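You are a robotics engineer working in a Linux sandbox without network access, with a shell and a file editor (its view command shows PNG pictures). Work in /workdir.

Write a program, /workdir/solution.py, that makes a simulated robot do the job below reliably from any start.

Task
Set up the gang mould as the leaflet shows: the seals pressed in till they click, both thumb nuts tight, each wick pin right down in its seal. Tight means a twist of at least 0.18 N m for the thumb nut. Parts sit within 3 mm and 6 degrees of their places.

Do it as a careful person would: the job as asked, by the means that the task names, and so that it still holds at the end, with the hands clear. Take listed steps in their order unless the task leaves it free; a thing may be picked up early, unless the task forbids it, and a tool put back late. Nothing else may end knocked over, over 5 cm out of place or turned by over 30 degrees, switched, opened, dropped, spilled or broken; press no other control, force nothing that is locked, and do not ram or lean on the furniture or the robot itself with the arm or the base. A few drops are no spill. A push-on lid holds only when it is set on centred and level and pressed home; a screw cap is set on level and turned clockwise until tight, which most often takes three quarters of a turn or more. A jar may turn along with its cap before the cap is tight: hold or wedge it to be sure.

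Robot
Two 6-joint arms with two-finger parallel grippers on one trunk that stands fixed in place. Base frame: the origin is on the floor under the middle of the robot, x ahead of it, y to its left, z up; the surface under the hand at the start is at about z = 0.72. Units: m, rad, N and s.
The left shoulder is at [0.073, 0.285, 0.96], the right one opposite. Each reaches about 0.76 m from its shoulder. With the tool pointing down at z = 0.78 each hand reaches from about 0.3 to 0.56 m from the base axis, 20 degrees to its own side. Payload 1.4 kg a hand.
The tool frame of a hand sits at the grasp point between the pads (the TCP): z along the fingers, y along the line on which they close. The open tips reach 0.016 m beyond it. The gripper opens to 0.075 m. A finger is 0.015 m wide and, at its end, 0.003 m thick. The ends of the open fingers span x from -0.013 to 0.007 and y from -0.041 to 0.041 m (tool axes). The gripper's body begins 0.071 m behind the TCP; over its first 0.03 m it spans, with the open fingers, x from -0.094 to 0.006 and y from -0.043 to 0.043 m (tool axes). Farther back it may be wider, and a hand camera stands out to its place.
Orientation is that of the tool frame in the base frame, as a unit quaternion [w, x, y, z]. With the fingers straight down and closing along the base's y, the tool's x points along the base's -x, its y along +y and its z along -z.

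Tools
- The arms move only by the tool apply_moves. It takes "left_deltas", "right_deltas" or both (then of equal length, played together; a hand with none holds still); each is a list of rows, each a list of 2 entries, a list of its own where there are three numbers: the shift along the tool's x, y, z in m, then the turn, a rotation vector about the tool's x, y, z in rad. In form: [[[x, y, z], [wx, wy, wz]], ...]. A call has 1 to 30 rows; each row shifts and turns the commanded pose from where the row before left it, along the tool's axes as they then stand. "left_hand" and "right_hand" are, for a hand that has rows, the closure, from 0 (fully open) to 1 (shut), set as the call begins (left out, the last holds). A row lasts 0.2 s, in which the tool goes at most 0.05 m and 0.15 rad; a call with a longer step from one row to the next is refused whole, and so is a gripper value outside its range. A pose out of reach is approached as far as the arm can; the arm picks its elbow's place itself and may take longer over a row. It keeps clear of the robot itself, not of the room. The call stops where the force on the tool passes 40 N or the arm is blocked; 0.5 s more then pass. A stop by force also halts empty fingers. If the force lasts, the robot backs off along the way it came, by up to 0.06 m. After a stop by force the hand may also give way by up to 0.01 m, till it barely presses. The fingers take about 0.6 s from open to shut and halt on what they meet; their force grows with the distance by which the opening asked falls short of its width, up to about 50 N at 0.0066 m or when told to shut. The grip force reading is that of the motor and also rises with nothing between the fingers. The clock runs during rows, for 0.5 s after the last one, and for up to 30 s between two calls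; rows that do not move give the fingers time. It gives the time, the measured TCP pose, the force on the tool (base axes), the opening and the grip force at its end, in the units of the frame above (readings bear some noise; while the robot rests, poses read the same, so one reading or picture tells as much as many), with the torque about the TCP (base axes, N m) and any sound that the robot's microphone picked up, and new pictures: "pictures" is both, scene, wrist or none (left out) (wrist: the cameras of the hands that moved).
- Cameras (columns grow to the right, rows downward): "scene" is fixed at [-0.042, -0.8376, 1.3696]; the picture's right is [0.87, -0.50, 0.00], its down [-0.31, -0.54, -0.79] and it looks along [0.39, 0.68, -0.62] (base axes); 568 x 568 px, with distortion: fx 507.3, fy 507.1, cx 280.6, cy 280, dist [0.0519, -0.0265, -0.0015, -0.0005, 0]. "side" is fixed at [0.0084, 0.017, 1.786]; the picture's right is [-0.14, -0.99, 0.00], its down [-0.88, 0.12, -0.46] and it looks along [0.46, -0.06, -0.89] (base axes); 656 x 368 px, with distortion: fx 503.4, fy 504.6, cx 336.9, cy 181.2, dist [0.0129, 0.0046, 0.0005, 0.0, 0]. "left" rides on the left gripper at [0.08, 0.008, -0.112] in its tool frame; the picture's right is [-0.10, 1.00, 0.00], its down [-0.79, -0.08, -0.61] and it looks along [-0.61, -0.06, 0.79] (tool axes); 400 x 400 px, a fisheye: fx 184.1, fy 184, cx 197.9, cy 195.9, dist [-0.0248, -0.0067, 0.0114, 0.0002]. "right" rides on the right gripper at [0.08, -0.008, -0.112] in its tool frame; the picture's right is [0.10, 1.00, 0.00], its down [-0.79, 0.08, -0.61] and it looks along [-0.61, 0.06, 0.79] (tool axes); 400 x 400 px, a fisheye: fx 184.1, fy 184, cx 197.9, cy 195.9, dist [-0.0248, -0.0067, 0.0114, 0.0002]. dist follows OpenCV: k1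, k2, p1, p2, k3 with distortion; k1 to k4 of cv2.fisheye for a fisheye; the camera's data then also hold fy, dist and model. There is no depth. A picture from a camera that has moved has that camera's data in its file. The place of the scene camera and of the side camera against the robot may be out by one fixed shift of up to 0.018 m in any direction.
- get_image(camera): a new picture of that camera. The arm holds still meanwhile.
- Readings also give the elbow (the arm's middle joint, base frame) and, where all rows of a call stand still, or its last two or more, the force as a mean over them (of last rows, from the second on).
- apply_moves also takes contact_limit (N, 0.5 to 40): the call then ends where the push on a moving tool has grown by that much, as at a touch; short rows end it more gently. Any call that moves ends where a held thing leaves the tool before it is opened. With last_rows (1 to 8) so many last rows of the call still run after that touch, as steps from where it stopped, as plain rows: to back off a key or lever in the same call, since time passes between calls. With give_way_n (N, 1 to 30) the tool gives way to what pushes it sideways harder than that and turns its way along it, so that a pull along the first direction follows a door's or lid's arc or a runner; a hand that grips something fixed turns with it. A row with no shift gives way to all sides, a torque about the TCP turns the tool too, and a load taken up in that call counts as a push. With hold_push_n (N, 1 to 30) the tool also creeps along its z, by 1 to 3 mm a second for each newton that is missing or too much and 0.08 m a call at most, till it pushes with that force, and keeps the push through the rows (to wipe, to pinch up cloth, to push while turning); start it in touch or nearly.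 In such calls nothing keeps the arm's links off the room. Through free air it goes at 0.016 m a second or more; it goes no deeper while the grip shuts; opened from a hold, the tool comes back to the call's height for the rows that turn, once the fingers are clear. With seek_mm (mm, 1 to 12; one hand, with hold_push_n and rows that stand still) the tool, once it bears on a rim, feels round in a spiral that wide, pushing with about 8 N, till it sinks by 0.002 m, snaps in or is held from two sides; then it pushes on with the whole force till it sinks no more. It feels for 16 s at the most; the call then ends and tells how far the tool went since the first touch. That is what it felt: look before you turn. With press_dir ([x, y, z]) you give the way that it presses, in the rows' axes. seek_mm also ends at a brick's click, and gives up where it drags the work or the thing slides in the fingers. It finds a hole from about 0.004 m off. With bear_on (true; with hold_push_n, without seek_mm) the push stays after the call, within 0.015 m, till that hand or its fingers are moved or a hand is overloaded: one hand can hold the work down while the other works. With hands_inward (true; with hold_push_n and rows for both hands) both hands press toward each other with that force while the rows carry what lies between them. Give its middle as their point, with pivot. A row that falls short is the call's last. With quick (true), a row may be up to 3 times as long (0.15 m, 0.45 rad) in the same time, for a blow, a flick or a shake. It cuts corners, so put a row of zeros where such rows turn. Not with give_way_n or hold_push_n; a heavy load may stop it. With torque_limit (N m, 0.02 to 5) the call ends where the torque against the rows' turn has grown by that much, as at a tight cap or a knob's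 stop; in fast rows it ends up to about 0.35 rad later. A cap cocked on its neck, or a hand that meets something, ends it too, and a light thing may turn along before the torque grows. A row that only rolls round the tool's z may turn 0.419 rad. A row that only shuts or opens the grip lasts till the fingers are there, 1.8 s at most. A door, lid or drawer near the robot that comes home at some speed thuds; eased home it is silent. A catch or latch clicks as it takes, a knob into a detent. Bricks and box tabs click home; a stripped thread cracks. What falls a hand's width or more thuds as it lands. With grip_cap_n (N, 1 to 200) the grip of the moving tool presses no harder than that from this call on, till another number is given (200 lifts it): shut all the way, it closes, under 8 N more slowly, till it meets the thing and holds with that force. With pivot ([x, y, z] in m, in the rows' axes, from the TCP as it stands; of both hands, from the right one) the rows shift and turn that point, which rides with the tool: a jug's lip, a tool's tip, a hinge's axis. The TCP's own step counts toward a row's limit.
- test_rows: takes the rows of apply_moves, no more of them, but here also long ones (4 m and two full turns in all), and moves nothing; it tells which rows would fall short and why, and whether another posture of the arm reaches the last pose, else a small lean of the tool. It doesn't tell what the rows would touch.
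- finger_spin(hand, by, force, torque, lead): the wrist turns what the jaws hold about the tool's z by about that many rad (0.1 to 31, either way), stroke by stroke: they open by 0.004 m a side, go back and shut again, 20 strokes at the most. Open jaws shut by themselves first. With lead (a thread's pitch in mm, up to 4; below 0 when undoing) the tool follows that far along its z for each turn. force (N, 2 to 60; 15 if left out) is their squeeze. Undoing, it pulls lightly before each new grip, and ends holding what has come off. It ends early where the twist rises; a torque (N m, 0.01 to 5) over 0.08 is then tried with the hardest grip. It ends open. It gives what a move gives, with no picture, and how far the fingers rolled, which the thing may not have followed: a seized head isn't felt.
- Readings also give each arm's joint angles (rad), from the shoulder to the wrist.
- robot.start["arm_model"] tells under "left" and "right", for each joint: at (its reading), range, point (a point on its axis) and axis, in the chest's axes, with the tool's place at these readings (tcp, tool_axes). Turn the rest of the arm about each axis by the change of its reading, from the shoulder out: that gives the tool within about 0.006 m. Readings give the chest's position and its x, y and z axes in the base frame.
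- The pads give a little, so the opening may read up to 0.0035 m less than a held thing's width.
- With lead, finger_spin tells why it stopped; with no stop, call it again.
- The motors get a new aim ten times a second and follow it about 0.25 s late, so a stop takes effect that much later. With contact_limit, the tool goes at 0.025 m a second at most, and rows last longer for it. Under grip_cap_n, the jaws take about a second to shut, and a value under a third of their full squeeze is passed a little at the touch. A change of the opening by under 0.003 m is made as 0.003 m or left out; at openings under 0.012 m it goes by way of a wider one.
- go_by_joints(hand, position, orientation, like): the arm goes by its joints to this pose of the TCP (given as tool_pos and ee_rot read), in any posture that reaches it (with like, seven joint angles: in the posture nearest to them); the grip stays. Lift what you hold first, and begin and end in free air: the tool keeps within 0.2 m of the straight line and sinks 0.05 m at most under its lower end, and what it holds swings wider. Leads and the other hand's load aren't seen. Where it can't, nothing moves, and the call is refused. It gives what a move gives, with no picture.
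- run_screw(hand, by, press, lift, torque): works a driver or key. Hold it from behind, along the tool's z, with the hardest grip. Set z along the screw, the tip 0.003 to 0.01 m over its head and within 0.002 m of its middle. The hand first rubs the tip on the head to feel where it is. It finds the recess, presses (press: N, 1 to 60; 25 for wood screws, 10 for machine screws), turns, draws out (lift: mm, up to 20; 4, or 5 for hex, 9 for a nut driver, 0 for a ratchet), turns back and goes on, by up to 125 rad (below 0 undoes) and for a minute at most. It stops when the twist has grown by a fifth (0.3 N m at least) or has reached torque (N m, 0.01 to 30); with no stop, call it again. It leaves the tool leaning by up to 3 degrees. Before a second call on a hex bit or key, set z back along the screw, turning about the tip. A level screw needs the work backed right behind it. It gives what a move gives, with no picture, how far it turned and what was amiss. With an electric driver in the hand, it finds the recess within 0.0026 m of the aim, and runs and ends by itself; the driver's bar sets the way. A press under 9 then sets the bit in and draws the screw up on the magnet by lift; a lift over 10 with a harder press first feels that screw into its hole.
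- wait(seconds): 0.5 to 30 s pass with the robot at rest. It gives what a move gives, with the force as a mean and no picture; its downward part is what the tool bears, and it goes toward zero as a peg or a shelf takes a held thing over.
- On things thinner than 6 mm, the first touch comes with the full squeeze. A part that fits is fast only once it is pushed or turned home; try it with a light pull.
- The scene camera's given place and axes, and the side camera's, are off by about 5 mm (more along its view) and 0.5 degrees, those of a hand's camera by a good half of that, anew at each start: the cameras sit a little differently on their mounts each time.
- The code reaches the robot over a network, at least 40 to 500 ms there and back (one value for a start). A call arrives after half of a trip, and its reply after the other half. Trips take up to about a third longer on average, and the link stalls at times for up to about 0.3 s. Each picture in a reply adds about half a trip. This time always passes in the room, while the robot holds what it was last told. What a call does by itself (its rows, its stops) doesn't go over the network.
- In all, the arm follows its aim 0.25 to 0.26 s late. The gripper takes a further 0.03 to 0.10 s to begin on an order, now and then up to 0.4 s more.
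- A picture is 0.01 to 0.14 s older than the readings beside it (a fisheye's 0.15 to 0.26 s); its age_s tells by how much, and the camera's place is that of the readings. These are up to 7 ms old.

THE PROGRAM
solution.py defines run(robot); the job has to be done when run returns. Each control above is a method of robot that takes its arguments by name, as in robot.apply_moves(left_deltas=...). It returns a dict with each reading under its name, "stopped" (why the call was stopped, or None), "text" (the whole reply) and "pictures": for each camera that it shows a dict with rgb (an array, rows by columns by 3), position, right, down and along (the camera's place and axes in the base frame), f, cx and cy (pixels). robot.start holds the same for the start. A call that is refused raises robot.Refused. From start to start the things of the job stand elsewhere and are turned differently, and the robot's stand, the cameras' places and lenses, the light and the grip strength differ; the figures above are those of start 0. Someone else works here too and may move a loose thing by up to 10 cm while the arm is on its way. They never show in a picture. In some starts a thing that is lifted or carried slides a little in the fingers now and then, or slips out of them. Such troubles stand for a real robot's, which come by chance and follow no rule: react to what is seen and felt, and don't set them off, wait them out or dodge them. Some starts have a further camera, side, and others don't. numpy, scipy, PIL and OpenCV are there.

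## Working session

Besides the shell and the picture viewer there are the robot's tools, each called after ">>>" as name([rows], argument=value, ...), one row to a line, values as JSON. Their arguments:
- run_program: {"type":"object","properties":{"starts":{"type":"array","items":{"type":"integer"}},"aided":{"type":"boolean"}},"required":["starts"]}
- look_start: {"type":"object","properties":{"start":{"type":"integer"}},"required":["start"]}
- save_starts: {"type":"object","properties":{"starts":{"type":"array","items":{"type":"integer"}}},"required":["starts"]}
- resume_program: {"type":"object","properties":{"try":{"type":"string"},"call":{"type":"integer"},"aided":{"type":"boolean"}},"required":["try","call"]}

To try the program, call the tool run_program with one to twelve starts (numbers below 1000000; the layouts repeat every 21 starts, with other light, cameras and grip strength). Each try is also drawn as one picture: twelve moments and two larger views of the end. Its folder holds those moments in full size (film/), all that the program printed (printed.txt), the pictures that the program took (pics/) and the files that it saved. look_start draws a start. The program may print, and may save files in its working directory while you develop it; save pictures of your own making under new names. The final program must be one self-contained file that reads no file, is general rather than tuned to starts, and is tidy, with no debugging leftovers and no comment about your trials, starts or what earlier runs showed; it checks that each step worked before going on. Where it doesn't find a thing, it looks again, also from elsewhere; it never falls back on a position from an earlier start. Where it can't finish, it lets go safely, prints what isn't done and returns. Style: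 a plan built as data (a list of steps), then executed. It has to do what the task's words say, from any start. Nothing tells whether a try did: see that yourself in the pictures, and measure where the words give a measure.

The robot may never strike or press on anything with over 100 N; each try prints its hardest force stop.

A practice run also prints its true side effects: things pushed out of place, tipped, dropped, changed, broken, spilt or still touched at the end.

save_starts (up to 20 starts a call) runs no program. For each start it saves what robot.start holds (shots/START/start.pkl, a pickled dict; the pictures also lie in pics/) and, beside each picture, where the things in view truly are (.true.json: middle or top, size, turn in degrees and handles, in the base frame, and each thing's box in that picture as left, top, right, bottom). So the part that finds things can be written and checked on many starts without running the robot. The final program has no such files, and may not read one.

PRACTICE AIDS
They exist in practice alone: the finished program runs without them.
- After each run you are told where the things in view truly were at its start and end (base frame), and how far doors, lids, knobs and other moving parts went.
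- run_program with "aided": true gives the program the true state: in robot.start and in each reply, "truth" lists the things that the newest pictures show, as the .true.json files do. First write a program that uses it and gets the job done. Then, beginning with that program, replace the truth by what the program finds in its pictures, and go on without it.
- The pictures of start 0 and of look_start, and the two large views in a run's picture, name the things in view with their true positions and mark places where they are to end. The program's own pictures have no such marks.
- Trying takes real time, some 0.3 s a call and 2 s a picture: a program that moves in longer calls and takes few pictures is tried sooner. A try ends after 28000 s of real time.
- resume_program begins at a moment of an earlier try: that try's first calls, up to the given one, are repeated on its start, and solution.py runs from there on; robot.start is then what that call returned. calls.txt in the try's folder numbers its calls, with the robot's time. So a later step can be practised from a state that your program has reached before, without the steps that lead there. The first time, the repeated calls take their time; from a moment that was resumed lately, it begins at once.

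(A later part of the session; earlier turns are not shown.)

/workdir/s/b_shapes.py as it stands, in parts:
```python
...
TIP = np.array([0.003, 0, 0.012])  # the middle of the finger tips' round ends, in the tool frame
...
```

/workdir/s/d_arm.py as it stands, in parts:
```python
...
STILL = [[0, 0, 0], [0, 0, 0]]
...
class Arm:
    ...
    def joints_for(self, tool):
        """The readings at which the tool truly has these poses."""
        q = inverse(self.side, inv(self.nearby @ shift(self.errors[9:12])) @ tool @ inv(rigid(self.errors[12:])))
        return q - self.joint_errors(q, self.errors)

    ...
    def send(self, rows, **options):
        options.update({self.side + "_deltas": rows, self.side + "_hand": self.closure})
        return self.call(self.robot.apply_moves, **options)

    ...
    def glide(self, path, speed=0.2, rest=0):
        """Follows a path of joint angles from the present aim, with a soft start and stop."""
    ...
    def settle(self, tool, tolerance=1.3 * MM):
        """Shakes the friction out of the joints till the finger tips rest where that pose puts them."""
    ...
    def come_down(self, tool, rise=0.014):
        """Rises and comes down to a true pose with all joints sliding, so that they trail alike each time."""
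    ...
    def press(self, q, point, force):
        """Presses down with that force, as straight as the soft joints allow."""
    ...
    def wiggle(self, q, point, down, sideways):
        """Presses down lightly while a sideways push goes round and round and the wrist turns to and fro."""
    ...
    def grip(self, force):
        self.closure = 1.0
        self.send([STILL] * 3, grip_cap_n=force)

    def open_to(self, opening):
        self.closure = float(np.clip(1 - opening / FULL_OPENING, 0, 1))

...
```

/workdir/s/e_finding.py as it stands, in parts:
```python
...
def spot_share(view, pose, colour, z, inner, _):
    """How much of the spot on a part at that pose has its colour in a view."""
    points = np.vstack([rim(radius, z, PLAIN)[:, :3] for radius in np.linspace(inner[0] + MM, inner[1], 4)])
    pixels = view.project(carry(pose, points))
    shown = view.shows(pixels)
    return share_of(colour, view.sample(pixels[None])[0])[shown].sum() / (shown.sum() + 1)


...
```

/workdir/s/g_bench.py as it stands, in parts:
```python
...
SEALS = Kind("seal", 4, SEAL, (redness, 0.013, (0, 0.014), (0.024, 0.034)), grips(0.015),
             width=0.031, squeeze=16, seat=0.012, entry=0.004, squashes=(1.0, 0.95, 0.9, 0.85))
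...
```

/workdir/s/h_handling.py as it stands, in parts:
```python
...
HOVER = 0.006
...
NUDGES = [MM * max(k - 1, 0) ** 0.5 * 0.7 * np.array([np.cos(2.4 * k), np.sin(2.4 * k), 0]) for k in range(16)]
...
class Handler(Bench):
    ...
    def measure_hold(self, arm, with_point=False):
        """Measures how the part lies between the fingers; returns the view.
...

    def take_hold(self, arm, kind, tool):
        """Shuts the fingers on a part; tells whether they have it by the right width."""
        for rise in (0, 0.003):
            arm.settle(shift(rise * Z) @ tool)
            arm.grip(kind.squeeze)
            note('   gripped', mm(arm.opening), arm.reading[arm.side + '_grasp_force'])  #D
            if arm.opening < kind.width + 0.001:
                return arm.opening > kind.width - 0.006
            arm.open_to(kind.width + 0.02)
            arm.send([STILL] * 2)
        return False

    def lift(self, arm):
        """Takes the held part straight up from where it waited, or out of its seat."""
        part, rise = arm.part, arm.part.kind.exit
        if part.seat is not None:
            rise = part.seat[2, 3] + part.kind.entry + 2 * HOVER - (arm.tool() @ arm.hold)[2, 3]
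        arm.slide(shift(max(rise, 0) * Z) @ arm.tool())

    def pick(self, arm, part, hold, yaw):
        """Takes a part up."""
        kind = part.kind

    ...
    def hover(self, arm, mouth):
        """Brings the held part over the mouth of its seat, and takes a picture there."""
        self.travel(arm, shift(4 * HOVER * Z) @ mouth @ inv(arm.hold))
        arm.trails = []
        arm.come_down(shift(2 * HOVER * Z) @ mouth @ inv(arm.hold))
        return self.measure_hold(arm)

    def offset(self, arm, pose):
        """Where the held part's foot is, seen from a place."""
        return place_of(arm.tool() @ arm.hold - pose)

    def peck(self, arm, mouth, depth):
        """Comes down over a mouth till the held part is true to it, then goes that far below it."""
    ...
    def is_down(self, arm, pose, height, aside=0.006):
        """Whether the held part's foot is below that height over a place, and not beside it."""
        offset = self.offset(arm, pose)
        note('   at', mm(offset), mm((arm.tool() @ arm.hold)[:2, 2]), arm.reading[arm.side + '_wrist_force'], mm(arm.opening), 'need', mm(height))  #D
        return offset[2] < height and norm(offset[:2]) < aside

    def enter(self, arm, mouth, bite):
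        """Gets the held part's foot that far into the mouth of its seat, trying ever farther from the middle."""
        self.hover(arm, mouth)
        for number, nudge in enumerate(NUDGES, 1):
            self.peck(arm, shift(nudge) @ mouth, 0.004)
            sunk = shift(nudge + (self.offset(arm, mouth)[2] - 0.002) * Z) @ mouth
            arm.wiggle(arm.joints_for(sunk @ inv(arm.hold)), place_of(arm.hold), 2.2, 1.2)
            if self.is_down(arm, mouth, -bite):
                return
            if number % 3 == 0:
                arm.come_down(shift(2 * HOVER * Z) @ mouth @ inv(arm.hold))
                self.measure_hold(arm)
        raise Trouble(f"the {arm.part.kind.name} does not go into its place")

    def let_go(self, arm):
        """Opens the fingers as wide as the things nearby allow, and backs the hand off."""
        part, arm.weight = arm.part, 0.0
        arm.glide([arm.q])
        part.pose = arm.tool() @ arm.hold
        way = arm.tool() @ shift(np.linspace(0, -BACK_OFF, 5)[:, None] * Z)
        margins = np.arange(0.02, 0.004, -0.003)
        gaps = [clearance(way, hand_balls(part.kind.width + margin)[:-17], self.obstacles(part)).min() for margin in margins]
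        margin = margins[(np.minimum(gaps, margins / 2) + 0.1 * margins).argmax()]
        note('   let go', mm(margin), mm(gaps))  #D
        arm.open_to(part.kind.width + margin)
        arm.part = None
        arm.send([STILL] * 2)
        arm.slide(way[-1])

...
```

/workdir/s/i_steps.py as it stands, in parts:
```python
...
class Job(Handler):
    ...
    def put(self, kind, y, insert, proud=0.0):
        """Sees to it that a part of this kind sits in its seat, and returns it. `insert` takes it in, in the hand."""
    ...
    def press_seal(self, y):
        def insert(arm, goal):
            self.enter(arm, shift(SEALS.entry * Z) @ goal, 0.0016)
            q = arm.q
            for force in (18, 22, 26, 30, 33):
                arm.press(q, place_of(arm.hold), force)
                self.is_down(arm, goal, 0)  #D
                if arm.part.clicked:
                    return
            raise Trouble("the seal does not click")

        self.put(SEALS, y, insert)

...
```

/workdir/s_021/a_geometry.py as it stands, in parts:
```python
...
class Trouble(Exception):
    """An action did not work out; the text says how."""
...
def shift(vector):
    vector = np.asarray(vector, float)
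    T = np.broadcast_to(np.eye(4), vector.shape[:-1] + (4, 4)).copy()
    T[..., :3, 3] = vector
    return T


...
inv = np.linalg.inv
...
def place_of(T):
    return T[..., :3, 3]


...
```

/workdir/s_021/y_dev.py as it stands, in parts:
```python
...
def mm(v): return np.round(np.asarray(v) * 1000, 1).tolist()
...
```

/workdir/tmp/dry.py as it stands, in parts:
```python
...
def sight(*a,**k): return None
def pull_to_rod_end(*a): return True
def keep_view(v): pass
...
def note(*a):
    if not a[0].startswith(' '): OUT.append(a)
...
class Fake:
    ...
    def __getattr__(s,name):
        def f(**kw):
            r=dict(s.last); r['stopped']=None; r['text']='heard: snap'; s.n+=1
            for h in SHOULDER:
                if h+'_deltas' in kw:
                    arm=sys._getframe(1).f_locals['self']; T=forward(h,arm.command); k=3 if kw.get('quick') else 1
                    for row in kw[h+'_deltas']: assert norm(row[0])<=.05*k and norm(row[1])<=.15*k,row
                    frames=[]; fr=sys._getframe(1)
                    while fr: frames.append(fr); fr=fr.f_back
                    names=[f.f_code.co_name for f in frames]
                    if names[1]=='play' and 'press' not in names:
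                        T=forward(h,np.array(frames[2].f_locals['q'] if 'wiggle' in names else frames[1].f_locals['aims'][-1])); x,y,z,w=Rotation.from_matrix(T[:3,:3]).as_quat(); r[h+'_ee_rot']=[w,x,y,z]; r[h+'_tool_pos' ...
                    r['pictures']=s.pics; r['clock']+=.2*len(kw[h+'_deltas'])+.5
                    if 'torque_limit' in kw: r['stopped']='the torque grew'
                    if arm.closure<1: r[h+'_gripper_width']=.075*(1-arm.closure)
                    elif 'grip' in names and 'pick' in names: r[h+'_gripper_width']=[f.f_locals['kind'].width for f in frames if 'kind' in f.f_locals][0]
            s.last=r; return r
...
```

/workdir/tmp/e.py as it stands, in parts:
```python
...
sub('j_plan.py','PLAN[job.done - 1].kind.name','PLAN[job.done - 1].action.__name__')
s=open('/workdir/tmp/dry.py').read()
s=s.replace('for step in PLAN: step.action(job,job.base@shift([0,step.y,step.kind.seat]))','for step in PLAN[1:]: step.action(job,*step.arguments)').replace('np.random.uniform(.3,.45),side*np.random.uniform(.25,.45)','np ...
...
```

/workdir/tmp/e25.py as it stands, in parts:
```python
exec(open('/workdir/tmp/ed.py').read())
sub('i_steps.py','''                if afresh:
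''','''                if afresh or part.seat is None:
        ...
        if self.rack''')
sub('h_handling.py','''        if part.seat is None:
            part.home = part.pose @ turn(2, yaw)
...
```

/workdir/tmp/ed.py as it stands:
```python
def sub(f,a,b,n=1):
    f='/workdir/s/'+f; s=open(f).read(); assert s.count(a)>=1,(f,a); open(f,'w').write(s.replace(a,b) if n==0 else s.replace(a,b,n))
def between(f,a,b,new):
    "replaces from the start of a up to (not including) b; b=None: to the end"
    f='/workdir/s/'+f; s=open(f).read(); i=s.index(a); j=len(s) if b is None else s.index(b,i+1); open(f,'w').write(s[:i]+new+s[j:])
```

```bash
cd /workdir && for r in 89 97; do grep -v '   look\|settle\|found\|over' runs/022_start$r/notes.txt | cut -c1-140; done
```

```text
== ck 36 t 52.5 survey
move seal left [0.59, 0.0, -60.0, 61.92] [260.6, 220.8, 720.0] True
   locate seal 66 0.71 [0.9, -2.9, -2.1]
   locate seal 63 0.79 [0.3, -0.1, 0.1]
   gripped variant 2 30.4 1.4 [-0.1, 0.9, -0.6]
   press 12 0.0 12.3 38.8 [-0.06, -0.13, 1.0]
   deep 30.4 2.0 [-0.8, -1.7, -2.3]
   firm 28.3 13.1 [-0.5, 0.5, -1.3]
   hold 40 0.88 [-0.0, -0.1, 0.1, 0.6, 2.1, -0.0] 28.2 tip [-0.6, 0.0, 13.7]
   hold 39 0.92 [-0.8, -0.1, 1.2, -0.1, -4.8, 0.0] 28.2 tip [-0.7, 0.1, 13.9]
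   at [-2.0, -0.4, -3.5] [3.2, -3.5] [9.1, -6.2, 0.4] 29.9 need -1.6
   press 18 0.0 84.6 199.9 [-0.13, 0.29, 1.0]
   at [-2.9, 2.4, -3.0] [6.4, -8.4] [3.0, -1.7, 18.4] 29.9 need 0
   press 22 0.4 87.8 157.2 [-0.13, 0.29, 1.0]
   at [-3.3, 0.4, -3.4] [8.2, -0.2] [3.0, -2.4, 20.7] 29.9 need 0
   press 26 1.0 82.8 49.8 [-0.13, 0.29, 1.0]
   at [-1.5, -1.7, -4.9] [7.2, 8.7] [1.9, 4.6, 23.2] 29.9 need 0
   press 30 1.0 95.4 57.5 [-0.13, 0.29, 1.0]
   at [-1.4, -1.8, -5.9] [9.4, 5.3] [-2.1, 8.3, 28.2] 29.9 need 0
   press 33 1.0 104.9 63.2 [-0.13, 0.29, 1.0]
   at [-1.5, -1.6, -6.6] [9.4, 5.3] [-2.7, 7.9, 31.6] 29.9 need 0
TROUBLE 60 press seal 1 in till it clicks the seal does not click
   hold 40 0.8 [0.3, -0.0, -0.1, 0.2, 15.4, 0.0] 29.6 tip [-1.5, 0.1, 15.0]
   at [1.3, 1.2, -5.3] [-3.8, -6.5] [5.0, -5.7, 1.9] 29.5 need -1.6
   press 18 0.0 84.8 199.5 [-0.14, 0.28, 1.0]
   at [-1.2, 3.7, -5.5] [2.1, -19.1] [-4.6, 4.7, 16.1] 29.5 need 0
   press 22 0.4 88.0 156.1 [-0.14, 0.28, 1.0]
   ! 71 heard: snap
   at [0.1, 2.3, -6.5] [-1.1, -14.2] [1.2, -1.0, 19.3] 29.5 need 0
   let go 20.0 [5.0, 5.0, 5.0, 5.1, 5.1, 5.1]
  seen seal 65 [0.82, 0.94] [0.4, 0.4, -0.2, -3.2, -9.0, 0.0]
== ck 75 t 123.2 press_seal
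move seal left [0.29, 10.0, -40.0, -28.08] [401.3, 307.9, 720.0] True
   locate seal 63 0.79 [0.9, -2.1, -3.9]
   locate seal 62 0.77 [-0.5, -1.9, 0.2]
   gripped variant 3 29.2 4.0 [-0.0, 0.2, -0.8]
   press 14 0.0 34.5 83.1 [-0.18, -0.05, 1.0]
   deep 29.3 4.8 [-1.4, -1.9, -2.5]
   firm 28.2 11.4 [-0.4, -1.0, -1.1]
   hold 42 0.86 [0.2, -0.1, 0.1, 0.5, 2.4, -0.1] 28.2 tip [0.4, 0.0, 13.9]
   hold 42 0.86 [-0.1, -0.0, 0.3, 0.6, -0.6, -0.1] 28.2 tip [0.6, 0.1, 14.0]
   at [0.4, -0.9, -3.6] [-4.6, 0.4] [-1.9, 1.9, 2.0] 29.4 need -1.6
   press 18 0.0 70.2 149.4 [-0.17, 0.16, 1.0]
   at [-1.0, -0.2, -2.0] [-3.1, -2.1] [1.1, -1.8, 17.0] 29.4 need 0
   press 22 0.0 85.6 182.6 [-0.17, 0.16, 1.0]
   ! 95 heard: snap
   at [-1.1, -0.3, -3.8] [-4.1, -6.1] [-1.0, 1.7, 19.7] 29.4 need 0
   let go 20.0 [6.8, 6.8, 6.8, 6.8, 6.8, 6.8]
  seen seal 62 [0.74, 0.95] [1.5, -0.7, -0.4, -10.5, 6.8, -0.0]
== ck 99 t 163.7 press_seal
move seal left [0.21, 0.0, 70.0, -48.08] [263.9, 384.0, 720.0] True
   locate seal 66 0.77 [-1.6, 4.4, -1.6]
   locate seal 63 0.73 [-0.1, -0.3, 0.2]
   gripped variant 0 28.2 12.0 [-0.6, 0.0, -0.7]
   hold 41 0.93 [1.0, -0.1, 0.1, -0.7, -6.4, -0.1] 28.2 tip [-0.2, 0.0, 14.3]
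   hold 41 0.71 [0.5, 0.0, -0.2, 0.5, -4.3, 0.0] 29.9 tip [0.9, 0.1, 14.5]
   at [0.9, -0.8, -3.5] [-3.6, 8.0] [1.9, -2.0, 1.9] 29.8 need -1.6
   press 18 0.0 55.6 46.7 [-0.07, 0.01, 1.0]
   at [0.0, -1.7, -2.9] [-2.1, 11.7] [-2.5, 1.3, 15.8] 29.8 need 0
   press 22 0.0 67.9 57.1 [-0.07, 0.01, 1.0]
   ! 117 heard: snap
   at [-0.5, -1.8, -4.6] [-0.2, 10.9] [-0.9, -0.3, 20.1] 29.8 need 0
   let go 20.0 [6.7, 6.7, 6.7, 6.7, 6.7, 6.7]
  seen seal 66 [0.73, 0.99] [0.5, -0.5, 0.4, -4.1, -6.3, 0.0]
== ck 121 t 203.8 press_seal
move seal left [0.88, 10.0, -50.0, -58.08] [455.6, 223.7, 720.0] True
   locate seal 63 0.81 [-0.5, -1.8, -2.6]
   locate seal 62 0.79 [0.4, -0.9, 0.1]
   gripped variant 1 29.6 5.5 [0.1, -0.3, -0.2]
   press 8 0.0 24.8 54.5 [-0.21, 0.0, 1.0]
   deep 29.6 5.5 [-0.2, 0.4, -1.5]
   firm 28.6 11.1 [0.4, 1.6, -0.3]
   hold 43 0.88 [1.4, -0.0, -0.7, 0.0, -5.9, 0.0] 28.6 tip [-0.9, 0.0, 14.7]
   hold 42 0.71 [0.1, -0.3, -0.2, 0.2, 2.8, -0.1] 29.9 tip [0.6, 0.0, 14.3]
   at [0.1, -0.7, -1.7] [-3.4, -0.4] [-2.1, 1.1, 3.8] 29.9 need -1.6
   press 18 0.0 54.8 120.0 [-0.18, 0.07, 1.0]
   at [-1.1, -1.4, -0.5] [-5.2, 0.5] [1.2, -1.7, 16.7] 29.8 need 0
   press 22 0.0 66.9 146.7 [-0.18, 0.07, 1.0]
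   at [-1.4, -1.2, -1.6] [-1.5, 3.3] [0.3, -1.6, 19.3] 29.8 need 0
   press 26 0.0 78.9 173.3 [-0.18, 0.07, 1.0]
   at [-1.8, -1.1, -2.4] [3.7, 0.7] [-2.8, 0.7, 24.2] 29.8 need 0
   press 30 0.2 84.1 160.1 [-0.18, 0.07, 1.0]
   ! 145 heard: snap
   at [-1.4, -1.9, -4.4] [3.7, 5.0] [-3.0, 0.7, 27.3] 29.8 need 0
   let go 20.0 [6.3, 6.3, 6.3, 6.3, 6.3, 6.3]
  seen seal 63 [0.7, 0.95] [0.8, -1.1, -1.1, 7.8, 10.4, 0.0]
== ck 149 t 245.9 press_seal
real 302 sim 249.5 calls 150 cpu 19
== ck 36 t 58.4 survey
move seal left [1.35, 35.0, -10.0, -69.99] [479.8, 239.9, 720.0] True
   locate seal 61 0.9 [4.2, -2.0, -2.3]
   locate seal 61 0.84 [-0.5, -0.2, 1.4]
   gripped variant 2 29.5 2.7 [-0.2, 0.5, 0.2]
   press 12 0.2 60.7 180.8 [-0.58, 0.08, 1.0]
   deep 29.5 3.3 [-2.7, 1.8, -3.0]
   firm 28.2 10.1 [-1.0, 0.3, -0.8]
   hold 43 0.84 [0.3, -0.1, -0.3, 0.3, -9.7, -0.1] 28.2 tip [-1.0, 0.0, 14.2]
   hold 43 0.91 [0.0, -0.0, -0.1, -0.6, -0.0, 0.3] 28.2 tip [-0.7, 0.1, 14.1]
   at [1.2, -0.8, -2.1] [-5.9, 5.3] [11.1, -8.2, -0.7] 29.5 need -1.6
   press 18 0.6 85.2 149.8 [-0.43, 0.45, 1.0]
   at [-0.4, -2.6, -2.3] [-8.0, 7.7] [3.2, -0.5, 15.5] 29.5 need 0
   press 22 0.8 85.3 100.4 [-0.43, 0.45, 1.0]
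   at [0.1, -3.1, -3.1] [-9.0, 10.7] [-6.2, 6.6, 20.7] 29.5 need 0
   press 26 1.0 81.0 59.1 [-0.43, 0.45, 1.0]
   at [0.9, -3.7, -3.0] [-13.1, 15.8] [-10.0, 12.0, 24.3] 29.5 need 0
   press 30 1.0 93.4 68.2 [-0.43, 0.45, 1.0]
   at [0.7, -4.0, -4.0] [-11.5, 14.7] [-11.0, 11.5, 27.0] 29.5 need 0
   press 33 1.0 102.6 75.1 [-0.43, 0.45, 1.0]
   at [0.6, -4.4, -4.4] [-10.8, 18.9] [-8.1, 10.9, 31.2] 29.5 need 0
TROUBLE 58 press seal 1 in till it clicks the seal does not click
   hold 45 0.93 [-0.1, -0.0, -0.1, -0.8, 9.5, 0.6] 29.5 tip [-0.6, 0.1, 14.0]
   at [-0.2, -2.0, -2.8] [-6.0, 2.5] [-7.7, 4.9, 1.3] 29.5 need -1.6
   press 18 0.6 85.1 150.3 [-0.43, 0.46, 1.0]
   at [-0.6, -2.9, -2.3] [-16.1, 3.3] [-0.3, 2.6, 16.2] 29.5 need 0
   press 22 0.8 84.8 100.6 [-0.43, 0.46, 1.0]
   at [-0.1, -3.9, -2.6] [-18.7, 2.8] [0.0, 3.7, 20.2] 29.5 need 0
   press 26 1.0 80.1 60.6 [-0.43, 0.46, 1.0]
   at [0.4, -4.4, -3.1] [-17.6, 4.3] [-12.7, 13.2, 24.1] 29.5 need 0
   press 30 1.0 92.4 69.9 [-0.43, 0.46, 1.0]
   at [0.4, -4.5, -3.7] [-18.6, 7.3] [-10.1, 11.4, 27.8] 29.5 need 0
   press 33 1.0 101.5 76.9 [-0.43, 0.46, 1.0]
   at [0.5, -4.4, -4.2] [-17.6, 8.9] [-13.4, 14.3, 30.7] 29.5 need 0
TROUBLE 73 press seal 1 in till it clicks the seal does not click
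   hold 45 0.87 [0.1, 0.0, -0.1, -0.0, 9.4, 0.0] 29.5 tip [-0.6, 0.1, 13.9]
   press 1.6 0.0 10.1 30.5 [-0.56, 0.08, 1.0]
   let go 20.0 [14.5, 14.5, 14.5, 14.5, 14.5, 14.5]
move seal left [1.37, 35.0, -10.0, -69.99] [482.2, 235.4, 720.0] True
   locate seal 62 0.82 [1.1, 0.4, -2.0]
   locate seal 61 0.85 [0.4, -0.4, 0.6]
   gripped variant 3 28.5 6.3 [0.2, -0.0, 0.3]
   press 14 0.2 70.6 210.9 [-0.58, 0.08, 1.0]
   deep 28.8 7.3 [-2.3, -0.4, -2.9]
   firm 27.9 12.9 [0.1, -0.8, -0.7]
   hold 44 0.93 [-0.5, -0.0, 0.3, 1.0, -4.6, -0.7] 27.9 tip [0.4, 0.0, 14.3]
   hold 48 0.88 [2.5, 0.2, -1.1, 0.4, -26.2, -0.2] 27.6 tip [-0.2, 0.0, 14.3]
   at [-0.3, 0.2, -1.3] [-2.4, 0.1] [4.6, -2.7, 2.9] 29.5 need -1.6
   at [-0.5, -0.2, -1.5] [-3.0, 4.9] [0.7, -0.8, 2.2] 29.5 need -1.6
   at [-0.7, -0.4, -0.7] [-2.8, 1.7] [3.8, -2.5, 2.1] 29.5 need -1.6
   hold 48 1.0 [-0.3, -0.2, 1.6, -0.9, 5.3, 0.5] 29.5 tip [2.5, -0.2, 14.7]
   at [0.0, 0.2, -2.9] [-3.8, 8.0] [-6.4, 3.4, 1.1] 29.5 need -1.6
   press 18 0.6 84.9 146.5 [-0.42, 0.44, 1.0]
   at [-0.9, -3.0, -4.8] [-10.9, 18.4] [-1.9, 2.0, 14.8] 29.5 need 0
   press 22 0.8 85.8 98.6 [-0.42, 0.44, 1.0]
   ! 119 heard: snap
   at [-1.1, -2.9, -6.2] [-10.9, 18.5] [-10.3, 9.0, 17.9] 29.5 need 0
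   let go 20.0 [6.9, 6.9, 6.9, 6.9, 6.9, 6.9]
  seen seal 61 [0.62, 0.97] [0.2, -1.1, 0.7, 1.1, -2.4, -0.0]
== ck 123 t 221.9 press_seal
move seal left [0.75, 25.0, 20.0, -29.99] [370.9, 287.8, 720.0] True
   locate seal 61 0.03 [-1.1, 0.0, -0.6]
TROUBLE 125 press seal 2 in till it clicks the seal is not where it was
move seal left [0.79, 25.0, -60.0, -29.99] [302.2, 231.1, 720.0] True
   locate seal 61 0.87 [2.8, -5.3, -1.7]
   locate seal 61 0.93 [-0.9, 0.9, 1.8]
   gripped variant 0 27.9 12.3 [-0.4, -0.1, 0.8]
   hold 46 0.93 [-0.0, -0.2, 0.1, 1.2, -1.0, -0.5] 27.9 tip [-0.1, 0.0, 15.8]
   hold 46 0.83 [-0.4, -0.2, 0.6, 1.2, -5.4, -0.5] 27.9 tip [-0.1, 0.2, 15.9]
   at [0.0, 1.6, -0.9] [-7.1, 4.5] [9.2, -6.1, 1.8] 29.5 need -1.6
   at [-0.9, -0.1, -1.4] [-5.4, 5.2] [-5.0, 3.3, 3.3] 29.5 need -1.6
   at [1.6, -0.8, -2.7] [-13.3, 5.6] [3.5, -2.7, 1.8] 29.5 need -1.6
   press 18 0.6 76.0 127.2 [-0.42, 0.27, 1.0]
   ! 189 heard: snap
   at [2.4, -1.0, -4.9] [-18.3, 11.3] [0.1, -0.2, 14.9] 29.5 need 0
   let go 20.0 [7.2, 7.2, 7.2, 7.2, 7.2, 7.2]
  seen seal 62 [0.58, 0.99] [1.8, -0.5, -0.1, 2.8, 3.7, 0.0]
== ck 193 t 358.2 press_seal
move seal left [0.76, 20.0, 50.0, -29.99] [456.7, 310.2, 720.0] True
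   locate seal 61 0.89 [2.3, 2.0, -2.2]
   locate seal 61 0.85 [-0.2, -0.7, 1.0]
   gripped variant 1 28.5 5.7 [-0.7, 2.0, 0.3]
   press 8 0.0 29.9 82.5 [-0.31, -0.07, 1.0]
   deep 28.5 7.7 [-1.5, 1.6, -1.2]
   firm 27.6 12.0 [-0.8, 2.2, -0.3]
   hold 44 0.93 [-0.9, -0.0, 0.5, -0.2, -8.9, 0.1] 27.6 tip [1.0, 0.0, 14.7]
   hold 44 0.91 [-0.1, -0.0, 0.4, -0.2, -0.2, 0.1] 29.5 tip [-0.0, 0.0, 14.9]
   at [-0.4, -0.0, -0.5] [-5.9, 5.1] [6.4, -3.7, 1.0] 29.5 need -1.6
   at [0.8, -1.2, -3.3] [-10.5, 10.6] [-0.3, 0.3, -0.1] 29.5 need -1.6
   press 18 0.4 78.0 155.7 [-0.36, 0.2, 1.0]
   at [0.8, -0.7, -3.5] [-14.1, 13.9] [-1.9, 1.1, 17.7] 29.5 need 0
   press 22 0.6 83.5 129.0 [-0.36, 0.2, 1.0]
   ! 220 heard: snap
   at [1.2, -0.3, -4.8] [-17.9, 15.2] [-1.9, 1.2, 20.7] 29.5 need 0
   let go 20.0 [7.3, 7.3, 7.3, 7.3, 7.3, 7.3]
  seen seal 61 [0.54, 0.99] [1.5, -0.0, -0.2, -6.3, 2.0, 0.0]
== ck 224 t 417.9 press_seal
move seal left [0.55, 0.0, -50.0, -129.99] [383.0, 366.1, 720.0] True
   locate seal 47 0.74 [1.4, 0.5, -1.6]
   locate seal 41 0.83 [0.4, -0.9, -0.6]
   gripped variant 2 29.1 7.0 [-0.4, 0.3, 0.6]
   press 12 0.0 25.2 61.4 [-0.09, -0.17, 1.0]
   deep 29.1 6.3 [-0.3, -0.2, -1.2]
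   firm 28.5 12.9 [-0.6, 3.5, 0.3]
   hold 28 0.89 [2.1, 0.2, -0.4, 0.1, 1.5, 0.0] 28.5 tip [-2.9, 0.0, 15.3]
   hold 40 0.78 [0.8, -0.0, -0.9, 0.6, 4.6, 0.0] 29.5 tip [-0.7, -0.2, 14.9]
   at [-1.3, -0.0, -4.7] [-3.8, 6.2] [-1.2, 0.3, 1.6] 29.5 need -1.6
   press 18 0.0 83.2 202.4 [-0.33, 0.01, 1.0]
   ! 245 heard: snap
   at [-3.0, -0.0, -5.4] [-3.7, 15.2] [1.9, -2.0, 16.6] 29.5 need 0
   let go 20.0 [5.2, 5.2, 5.3, 5.3, 5.3, 5.4]
  seen seal 66 [0.76, 0.76] [-0.4, -0.5, -1.2, 9.2, -2.3, 0.0]
== ck 249 t 465.0 press_seal
real 511 sim 470.8 calls 250 cpu 32
```

```bash
cd /workdir && for r in 92 95; do grep 'gripped\|deep\|firm\|hold\|snap\|   at' runs/022_start$r/notes.txt | cut -c1-140; done
```

```text
   gripped variant 1 29.8 5.5 [-0.8, -0.1, -0.7]
   deep 29.8 4.8 [-1.5, 0.6, -3.2]
   firm 28.6 11.5 [-1.4, 0.8, -1.9]
   hold 38 1.0 [-0.2, 0.1, -0.1, -0.1, -1.1, -0.1] 28.6 tip [-0.8, 0.0, 13.1]
   hold 39 0.92 [0.0, 0.0, 0.1, -0.2, 2.6, -0.0] 30.1 tip [-1.0, -0.1, 13.0]
   at [-0.6, 1.0, -3.4] [-0.1, -3.1] [-8.7, 6.2, 2.6] 30.1 need -1.6
   at [-1.4, 1.7, -4.4] [-8.0, -9.9] [-2.0, 2.0, 16.0] 30.1 need 0
   ! 59 heard: snap
   at [-0.7, -0.0, -6.1] [-5.3, -10.7] [5.9, -0.5, 19.8] 30.2 need 0
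   gripped variant 2 30.6 2.6 [0.2, 0.4, 0.5]
   deep 30.6 2.7 [-3.0, -0.8, -3.6]
   firm 28.5 12.7 [-1.8, -0.0, -2.8]
   hold 40 0.98 [0.6, 0.1, 0.4, 0.1, -7.4, -0.1] 28.5 tip [-1.5, 0.0, 12.2]
   hold 40 0.92 [0.0, -0.0, 0.1, 0.1, -6.7, -0.1] 28.5 tip [-1.0, -0.1, 12.7]
   at [-1.1, -0.2, -1.1] [1.7, -3.6] [-3.3, 2.2, 3.1] 30.2 need -1.6
   at [-1.5, 0.6, -0.5] [5.5, 1.8] [0.6, 0.1, 2.8] 30.2 need -1.6
   at [0.6, -0.9, -3.3] [-7.2, 0.8] [-1.8, 0.3, 3.0] 30.2 need -1.6
   at [0.0, 0.6, -2.4] [-7.0, -5.5] [4.1, -2.3, 16.2] 30.2 need 0
   at [-0.4, 0.3, -3.8] [-7.0, -5.5] [0.2, 0.1, 20.3] 30.2 need 0
   ! 92 heard: snap
   at [0.3, -0.2, -5.5] [-8.9, -5.0] [-6.6, 4.0, 23.5] 30.2 need 0
   gripped variant 3 29.0 8.0 [-0.6, -0.2, 0.8]
   deep 29.0 7.7 [-2.7, 2.0, -5.1]
   firm 27.8 12.5 [-1.6, 1.1, -3.0]
   hold 39 0.95 [-0.5, -0.1, 0.1, 0.2, -5.8, -0.1] 27.8 tip [1.1, 0.0, 12.0]
   hold 39 0.9 [-0.2, 0.0, 0.5, -0.3, 0.3, -0.0] 27.8 tip [0.6, 0.1, 12.1]
   at [0.2, -0.4, -3.5] [-7.0, 1.9] [1.0, -0.3, 1.6] 29.6 need -1.6
   at [-0.8, -0.4, -3.1] [-6.3, -2.5] [2.1, -0.4, 17.6] 29.6 need 0
   at [-0.7, -0.1, -4.0] [-5.7, -0.5] [2.3, -2.2, 19.6] 29.6 need 0
   ! 120 heard: snap
   at [-0.9, 0.1, -5.9] [-6.2, -2.5] [1.8, -1.1, 23.3] 29.6 need 0
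   gripped variant 0 27.5 12.5 [0.5, 0.3, 0.1]
   hold 41 1.0 [0.2, 0.1, 0.0, -0.1, -2.6, 0.1] 27.5 tip [0.4, 0.0, 15.1]
   hold 42 0.76 [0.3, 0.0, -0.4, 0.4, 3.8, 0.0] 29.4 tip [0.6, -0.1, 15.2]
   at [0.0, -1.2, -3.5] [-8.9, -0.7] [8.5, -3.4, 0.7] 29.4 need -1.6
   at [-1.3, -1.7, -4.3] [-6.3, 0.3] [-1.5, 0.6, 15.5] 29.4 need 0
   ! 142 heard: snap
   at [-1.3, -2.6, -8.0] [-7.3, 2.9] [-0.5, -0.3, 19.4] 29.4 need 0
   gripped variant 0 28.2 13.2 [-0.6, -0.7, 0.7]
   hold 44 0.93 [-0.1, 0.2, -1.8, -0.2, -7.4, 0.3] 28.2 tip [-0.9, 0.0, 15.7]
   hold 44 0.91 [0.4, 0.1, -0.6, -0.0, 9.5, 0.4] 28.2 tip [-0.6, -0.2, 13.9]
   at [-0.8, 0.5, -2.6] [-1.0, 0.0] [-1.7, -0.9, 2.6] 30.4 need -1.6
   at [-2.6, -0.6, -1.6] [1.7, 3.7] [-2.8, -2.3, 16.0] 30.4 need 0
   at [-3.1, -0.1, -2.3] [4.3, 3.1] [-0.1, 0.4, 19.6] 30.4 need 0
   ! 53 heard: snap
   at [-2.3, -0.1, -3.8] [3.1, 0.5] [-2.2, -1.0, 23.3] 30.4 need 0
   gripped variant 1 29.8 4.5 [0.2, -0.2, -0.3]
   deep 29.8 3.8 [-0.9, -0.1, -0.9]
   firm 28.2 12.1 [-0.0, -0.4, -1.0]
   hold 44 0.91 [-0.5, -0.2, 0.7, 0.4, -14.1, -0.1] 28.2 tip [0.1, 0.0, 14.0]
   hold 44 0.98 [-0.2, -0.1, 0.5, 0.9, -9.0, -0.2] 28.2 tip [-0.6, 0.2, 14.4]
   at [0.4, -1.9, -2.6] [-5.0, 2.8] [6.2, -3.9, 1.1] 30.1 need -1.6
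   at [-0.0, -0.7, -3.1] [-5.1, -1.9] [-3.3, 2.4, 16.5] 30.1 need 0
   ! 79 heard: snap
   at [0.5, -2.3, -4.2] [-9.9, 2.4] [-4.9, 5.3, 20.4] 30.1 need 0
   gripped variant 2 29.8 4.0 [0.8, -0.0, 0.6]
   deep 30.1 4.1 [-0.4, 1.7, -3.3]
   firm 28.2 12.7 [0.3, 0.9, -2.3]
   hold 44 0.95 [0.9, -0.3, 0.1, 0.3, -6.9, -0.3] 28.2 tip [0.6, 0.0, 12.7]
   hold 44 0.93 [0.1, 0.0, 0.1, 0.4, -1.9, -0.1] 29.8 tip [1.5, 0.3, 13.0]
   at [1.2, -0.3, -3.6] [-1.2, -0.3] [-4.8, 3.9, 1.5] 29.8 need -1.6
   at [-0.0, 0.7, -1.6] [3.6, -4.4] [2.2, -2.1, 16.5] 29.8 need 0
   ! 107 heard: snap
   at [-0.4, -0.2, -3.8] [3.0, -6.2] [-7.5, 5.0, 20.2] 29.8 need 0
   gripped variant 3 29.1 7.4 [-0.1, 0.6, 1.2]
   deep 29.1 8.5 [-0.5, -0.0, -3.6]
   firm 28.2 13.2 [-0.9, 1.5, -2.6]
   hold 38 0.92 [1.0, -0.2, -0.5, 0.9, 2.8, 0.0] 28.2 tip [-1.7, 0.0, 12.4]
   hold 37 0.7 [-0.2, 0.1, 0.4, -0.1, 3.4, -0.0] 30.1 tip [-0.7, 0.2, 11.9]
   at [1.6, 1.0, -2.9] [-3.0, 3.4] [0.8, -2.2, 2.1] 30.1 need -1.6
   at [-0.7, 1.3, -1.6] [0.6, 4.8] [1.0, -2.1, 17.3] 30.1 need 0
   ! 131 heard: snap
   at [-0.7, 1.6, -2.9] [1.3, 3.0] [-3.3, 1.9, 20.3] 30.1 need 0
```

```bash
cd /workdir && cat > tmp/e26.py <<'EOF'
exec(open('/workdir/tmp/ed.py').read())
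between('h_handling.py','    def take_hold(self','    def lift(self','''    def take_hold(self, arm, kind, tool):
        """Shuts the fingers on a part; tells whether they have it by the right width.

        A seal is first held lightly, so that the finger tips can slide down onto its flange.
        """
        for rise in (0, 0.003):
            arm.settle(shift(rise * Z) @ tool)
            arm.grip(4 if kind is SEALS else kind.squeeze)
            note('   gripped', mm(arm.opening), arm.reading[arm.side + '_grasp_force'])  #D
            if arm.opening < kind.width + 0.0015:
                break
            arm.open_to(kind.width + 0.016)
            arm.send([STILL] * 2)
        if not -0.006 < arm.opening - kind.width < 0.0015:
            return False
        if kind is SEALS:
            arm.press(arm.q, TIP, 10)
            arm.grip(kind.squeeze)
            arm.glide([arm.q])
        return True

''')
between('h_handling.py','    def enter(self','    def let_go','''    def entries(self, arm, mouth, bite):
        """Tries the held part on the mouth of its seat, ever farther from the middle; yields when it sinks that deep."""
        self.hover(arm, mouth)
        for number, nudge in enumerate(NUDGES, 1):
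            self.peck(arm, shift(nudge) @ mouth, 0.004)
            sunk = shift(nudge + (self.offset(arm, mouth)[2] - 0.002) * Z) @ mouth
            arm.wiggle(arm.joints_for(sunk @ inv(arm.hold)), place_of(arm.hold), 2.2, 1.2)
            entered = self.is_down(arm, mouth, -bite)
            if entered:
                yield
                arm.glide([arm.q])
            if entered or number % 3 == 0:
                arm.come_down(shift(2 * HOVER * Z) @ mouth @ inv(arm.hold))
                self.measure_hold(arm)
        raise Trouble(f"the {arm.part.kind.name} does not go into its place")

    def enter(self, arm, mouth, bite):
        next(self.entries(arm, mouth, bite))

''')
between('i_steps.py','''            self.enter(arm, shift(SEALS.entry''','''        self.put(SEALS''','''            for _ in self.entries(arm, shift(SEALS.entry * Z) @ goal, 0.0016):
                q = arm.q
                for force in (18, 22, 26, 30, 33):
                    arm.press(q, place_of(arm.hold), force)
                    self.is_down(arm, goal, 0)  #D
                    if arm.part.clicked:
                        return

''')
EOF
python tmp/e26.py; ./build.sh; python - <<'EOF'
s=open('/workdir/tmp/dry.py').read()
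s=s.replace("def pull_to_rod_end(*a): return True","def pull_to_rod_end(*a): return 0\ndef spot_share(*a): return 1")
s=s.replace("r['text']='heard: snap'; s.n+=1","r['text']=''; s.n+=1")
s=s.replace("                    if names[1]=='play' and","                    if 'press' in names and 'press_seal' in names and 'insert' in names: r['text']='heard: snap'\n                    if names[1]=='play' and")
open('/workdir/tmp/dry.py','w').write(s)
EOF
(timeout 550 python tmp/dry.py 0 1 2 3 4 5 6 7 8 9 10 > tmp/dry_a.txt 2>&1 &  timeout 550 python tmp/dry.py 11 12 13 14 15 16 17 18 19 20 > tmp/dry_b.txt 2>&1; wait); cat tmp/dry_a.txt tmp/dry_b.txt | cut -c1-520
```

```text
1911 solution.py
0 106 1 sR0.3/5 ('FAIL', 'press seal 1 in till it clicks', 'the right hand cannot reach', ['press_seal', 'put', 'insert', 'entries', 'hover', 'travel'])
1 143 3 ('out', 'cap', [inf, 1.41], [509.0, -67.0, 720.0], [355.0, -270.0, 720.0]) sL0.6/0 ('FAIL', 'press seal 1 in till it clicks', 'the left hand cannot reach', ['press_seal', 'put', 'insert', 'entries', 'hover', 'travel'])
2 147 2 sL1.4/35 ('FAIL', 'press seal 1 in till it clicks', '[[-0.028071561675741513, 0.0022788635700472515, -0.00879615264199951], [0.010761143445021585, -0.16475205242584304, -0.22303068825504815]]', ['press_seal', 'put', 'insert', 'entries', 'wiggle', 'play', 'send', 'call', 'f'])
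3 75 1 sL1.1/30 ('FAIL', 'press seal 1 in till it clicks', '[[0.010550802281372729, -0.02163377570097136, 0.04685248454585239], [0.024880242169455613, -0.12452321325316575, -0.019725498490170208]]', ['press_seal', 'put', 'fetch', 'pick', 'take_hold', 'settle', 'play', 'send', 'call', 'f'])
4 108 1 sR1.6/35 ('FAIL', 'press seal 1 in till it clicks', 'the right hand cannot reach', ['press_seal', 'put', 'insert', 'entries', 'hover', 'travel'])
5 91 1 sL0.5/0 ('FAIL', 'press seal 1 in till it clicks', 'the left hand cannot reach', ['press_seal', 'put', 'insert', 'entries', 'hover', 'travel'])
6 115 2 sL1.1/30 ('FAIL', 'press seal 1 in till it clicks', '[[0.013319791470536524, -0.0109592669756573, -0.020768160305618295], [0.08673631489286739, 0.02159750411871807, -0.12601205628667597]]', ['press_seal', 'put', 'insert', 'entries', 'wiggle', 'play', 'send', 'call', 'f'])
7 102 1 sR0.6/0 ('FAIL', 'press seal 1 in till it clicks', 'the right hand cannot reach', ['press_seal', 'put', 'insert', 'entries', 'hover', 'travel'])
8 90 1 sL0.8/0 ('FAIL', 'press seal 1 in till it clicks', 'the left hand cannot reach', ['press_seal', 'put', 'insert', 'entries', 'hover', 'travel'])
9 104 1 sR0.2/5 ('FAIL', 'press seal 1 in till it clicks', 'the right hand cannot reach', ['press_seal', 'put', 'insert', 'entries', 'hover', 'travel'])
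10 153 2 sR1.6/15 ('FAIL', 'press seal 1 in till it clicks', '[[-0.01639775315151948, 0.04800928523446135, -0.006535721452648191], [-0.03700284044282108, -0.06139962165625438, 0.2309375323626081]]', ['press_seal', 'put', 'insert', 'entries', 'wiggle', 'play', 'send', 'call', 'f'])
11 155 2 sR1.0/15 ('FAIL', 'press seal 1 in till it clicks', '[[0.006611784484038652, 0.04445598239462806, -0.05089484095680852], [-0.10271315353688694, 0.03355975042385664, 0.19283266838117652]]', ['press_seal', 'put', 'insert', 'entries', 'wiggle', 'play', 'send', 'call', 'f'])
12 104 1 sR0.6/0 ('FAIL', 'press seal 1 in till it clicks', 'the right hand cannot reach', ['press_seal', 'put', 'insert', 'entries', 'hover', 'travel'])
13 147 2 sL1.4/35 ('FAIL', 'press seal 1 in till it clicks', '[[-0.034022553956512214, -0.018331492434208285, -0.015345867919141998], [0.10497804355544298, -0.16549359636229266, -0.22260308871087497]]', ['press_seal', 'put', 'insert', 'entries', 'wiggle', 'play', 'send', 'call', 'f'])
14 147 2 sL1.3/35 ('FAIL', 'press seal 1 in till it clicks', '[[-0.02890098970133137, -0.03156630804851468, -0.02077797812872406], [0.15651185496791478, -0.137256785780716, -0.2193383737677752]]', ['press_seal', 'put', 'insert', 'entries', 'wiggle', 'play', 'send', 'call', 'f'])
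15 155 2 sR0.8/15 ('FAIL', 'press seal 1 in till it clicks', '[[0.03654782738754525, 0.06334801651535016, -0.022030114580287058], [-0.10790553703209425, 0.04840169534574618, 0.20145940723422906]]', ['press_seal', 'put', 'insert', 'entries', 'wiggle', 'play', 'send', 'call', 'f'])
16 95 1 sL0.6/0 ('FAIL', 'press seal 1 in till it clicks', 'the left hand cannot reach', ['press_seal', 'put', 'insert', 'entries', 'hover', 'travel'])
17 110 1 sR1.6/35 ('FAIL', 'press seal 1 in till it clicks', 'the right hand cannot reach', ['press_seal', 'put', 'insert', 'entries', 'hover', 'travel'])
18 107 1 sR0.4/5 ('FAIL', 'press seal 1 in till it clicks', 'the right hand cannot reach', ['press_seal', 'put', 'insert', 'entries', 'hover', 'travel'])
19 151 2 sR0.4/10 ('FAIL', 'press seal 1 in till it clicks', '[[0.030735518384082394, 0.05754024205741093, -0.011226795096442865], [-0.07418442437763935, 0.015177425240362826, 0.21727641832784925]]', ['press_seal', 'put', 'insert', 'entries', 'wiggle', 'play', 'send', 'call', 'f'])
20 148 2 sR0.3/5 ('FAIL', 'press seal 1 in till it clicks', '[[0.03279813808856891, 0.023056647968068833, -0.014226763067692993], [-0.023053725230631622, 0.020135940174081768, 0.15270841026039944]]', ['press_seal', 'put', 'insert', 'entries', 'wiggle', 'play', 'send', 'call', 'f'])
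```

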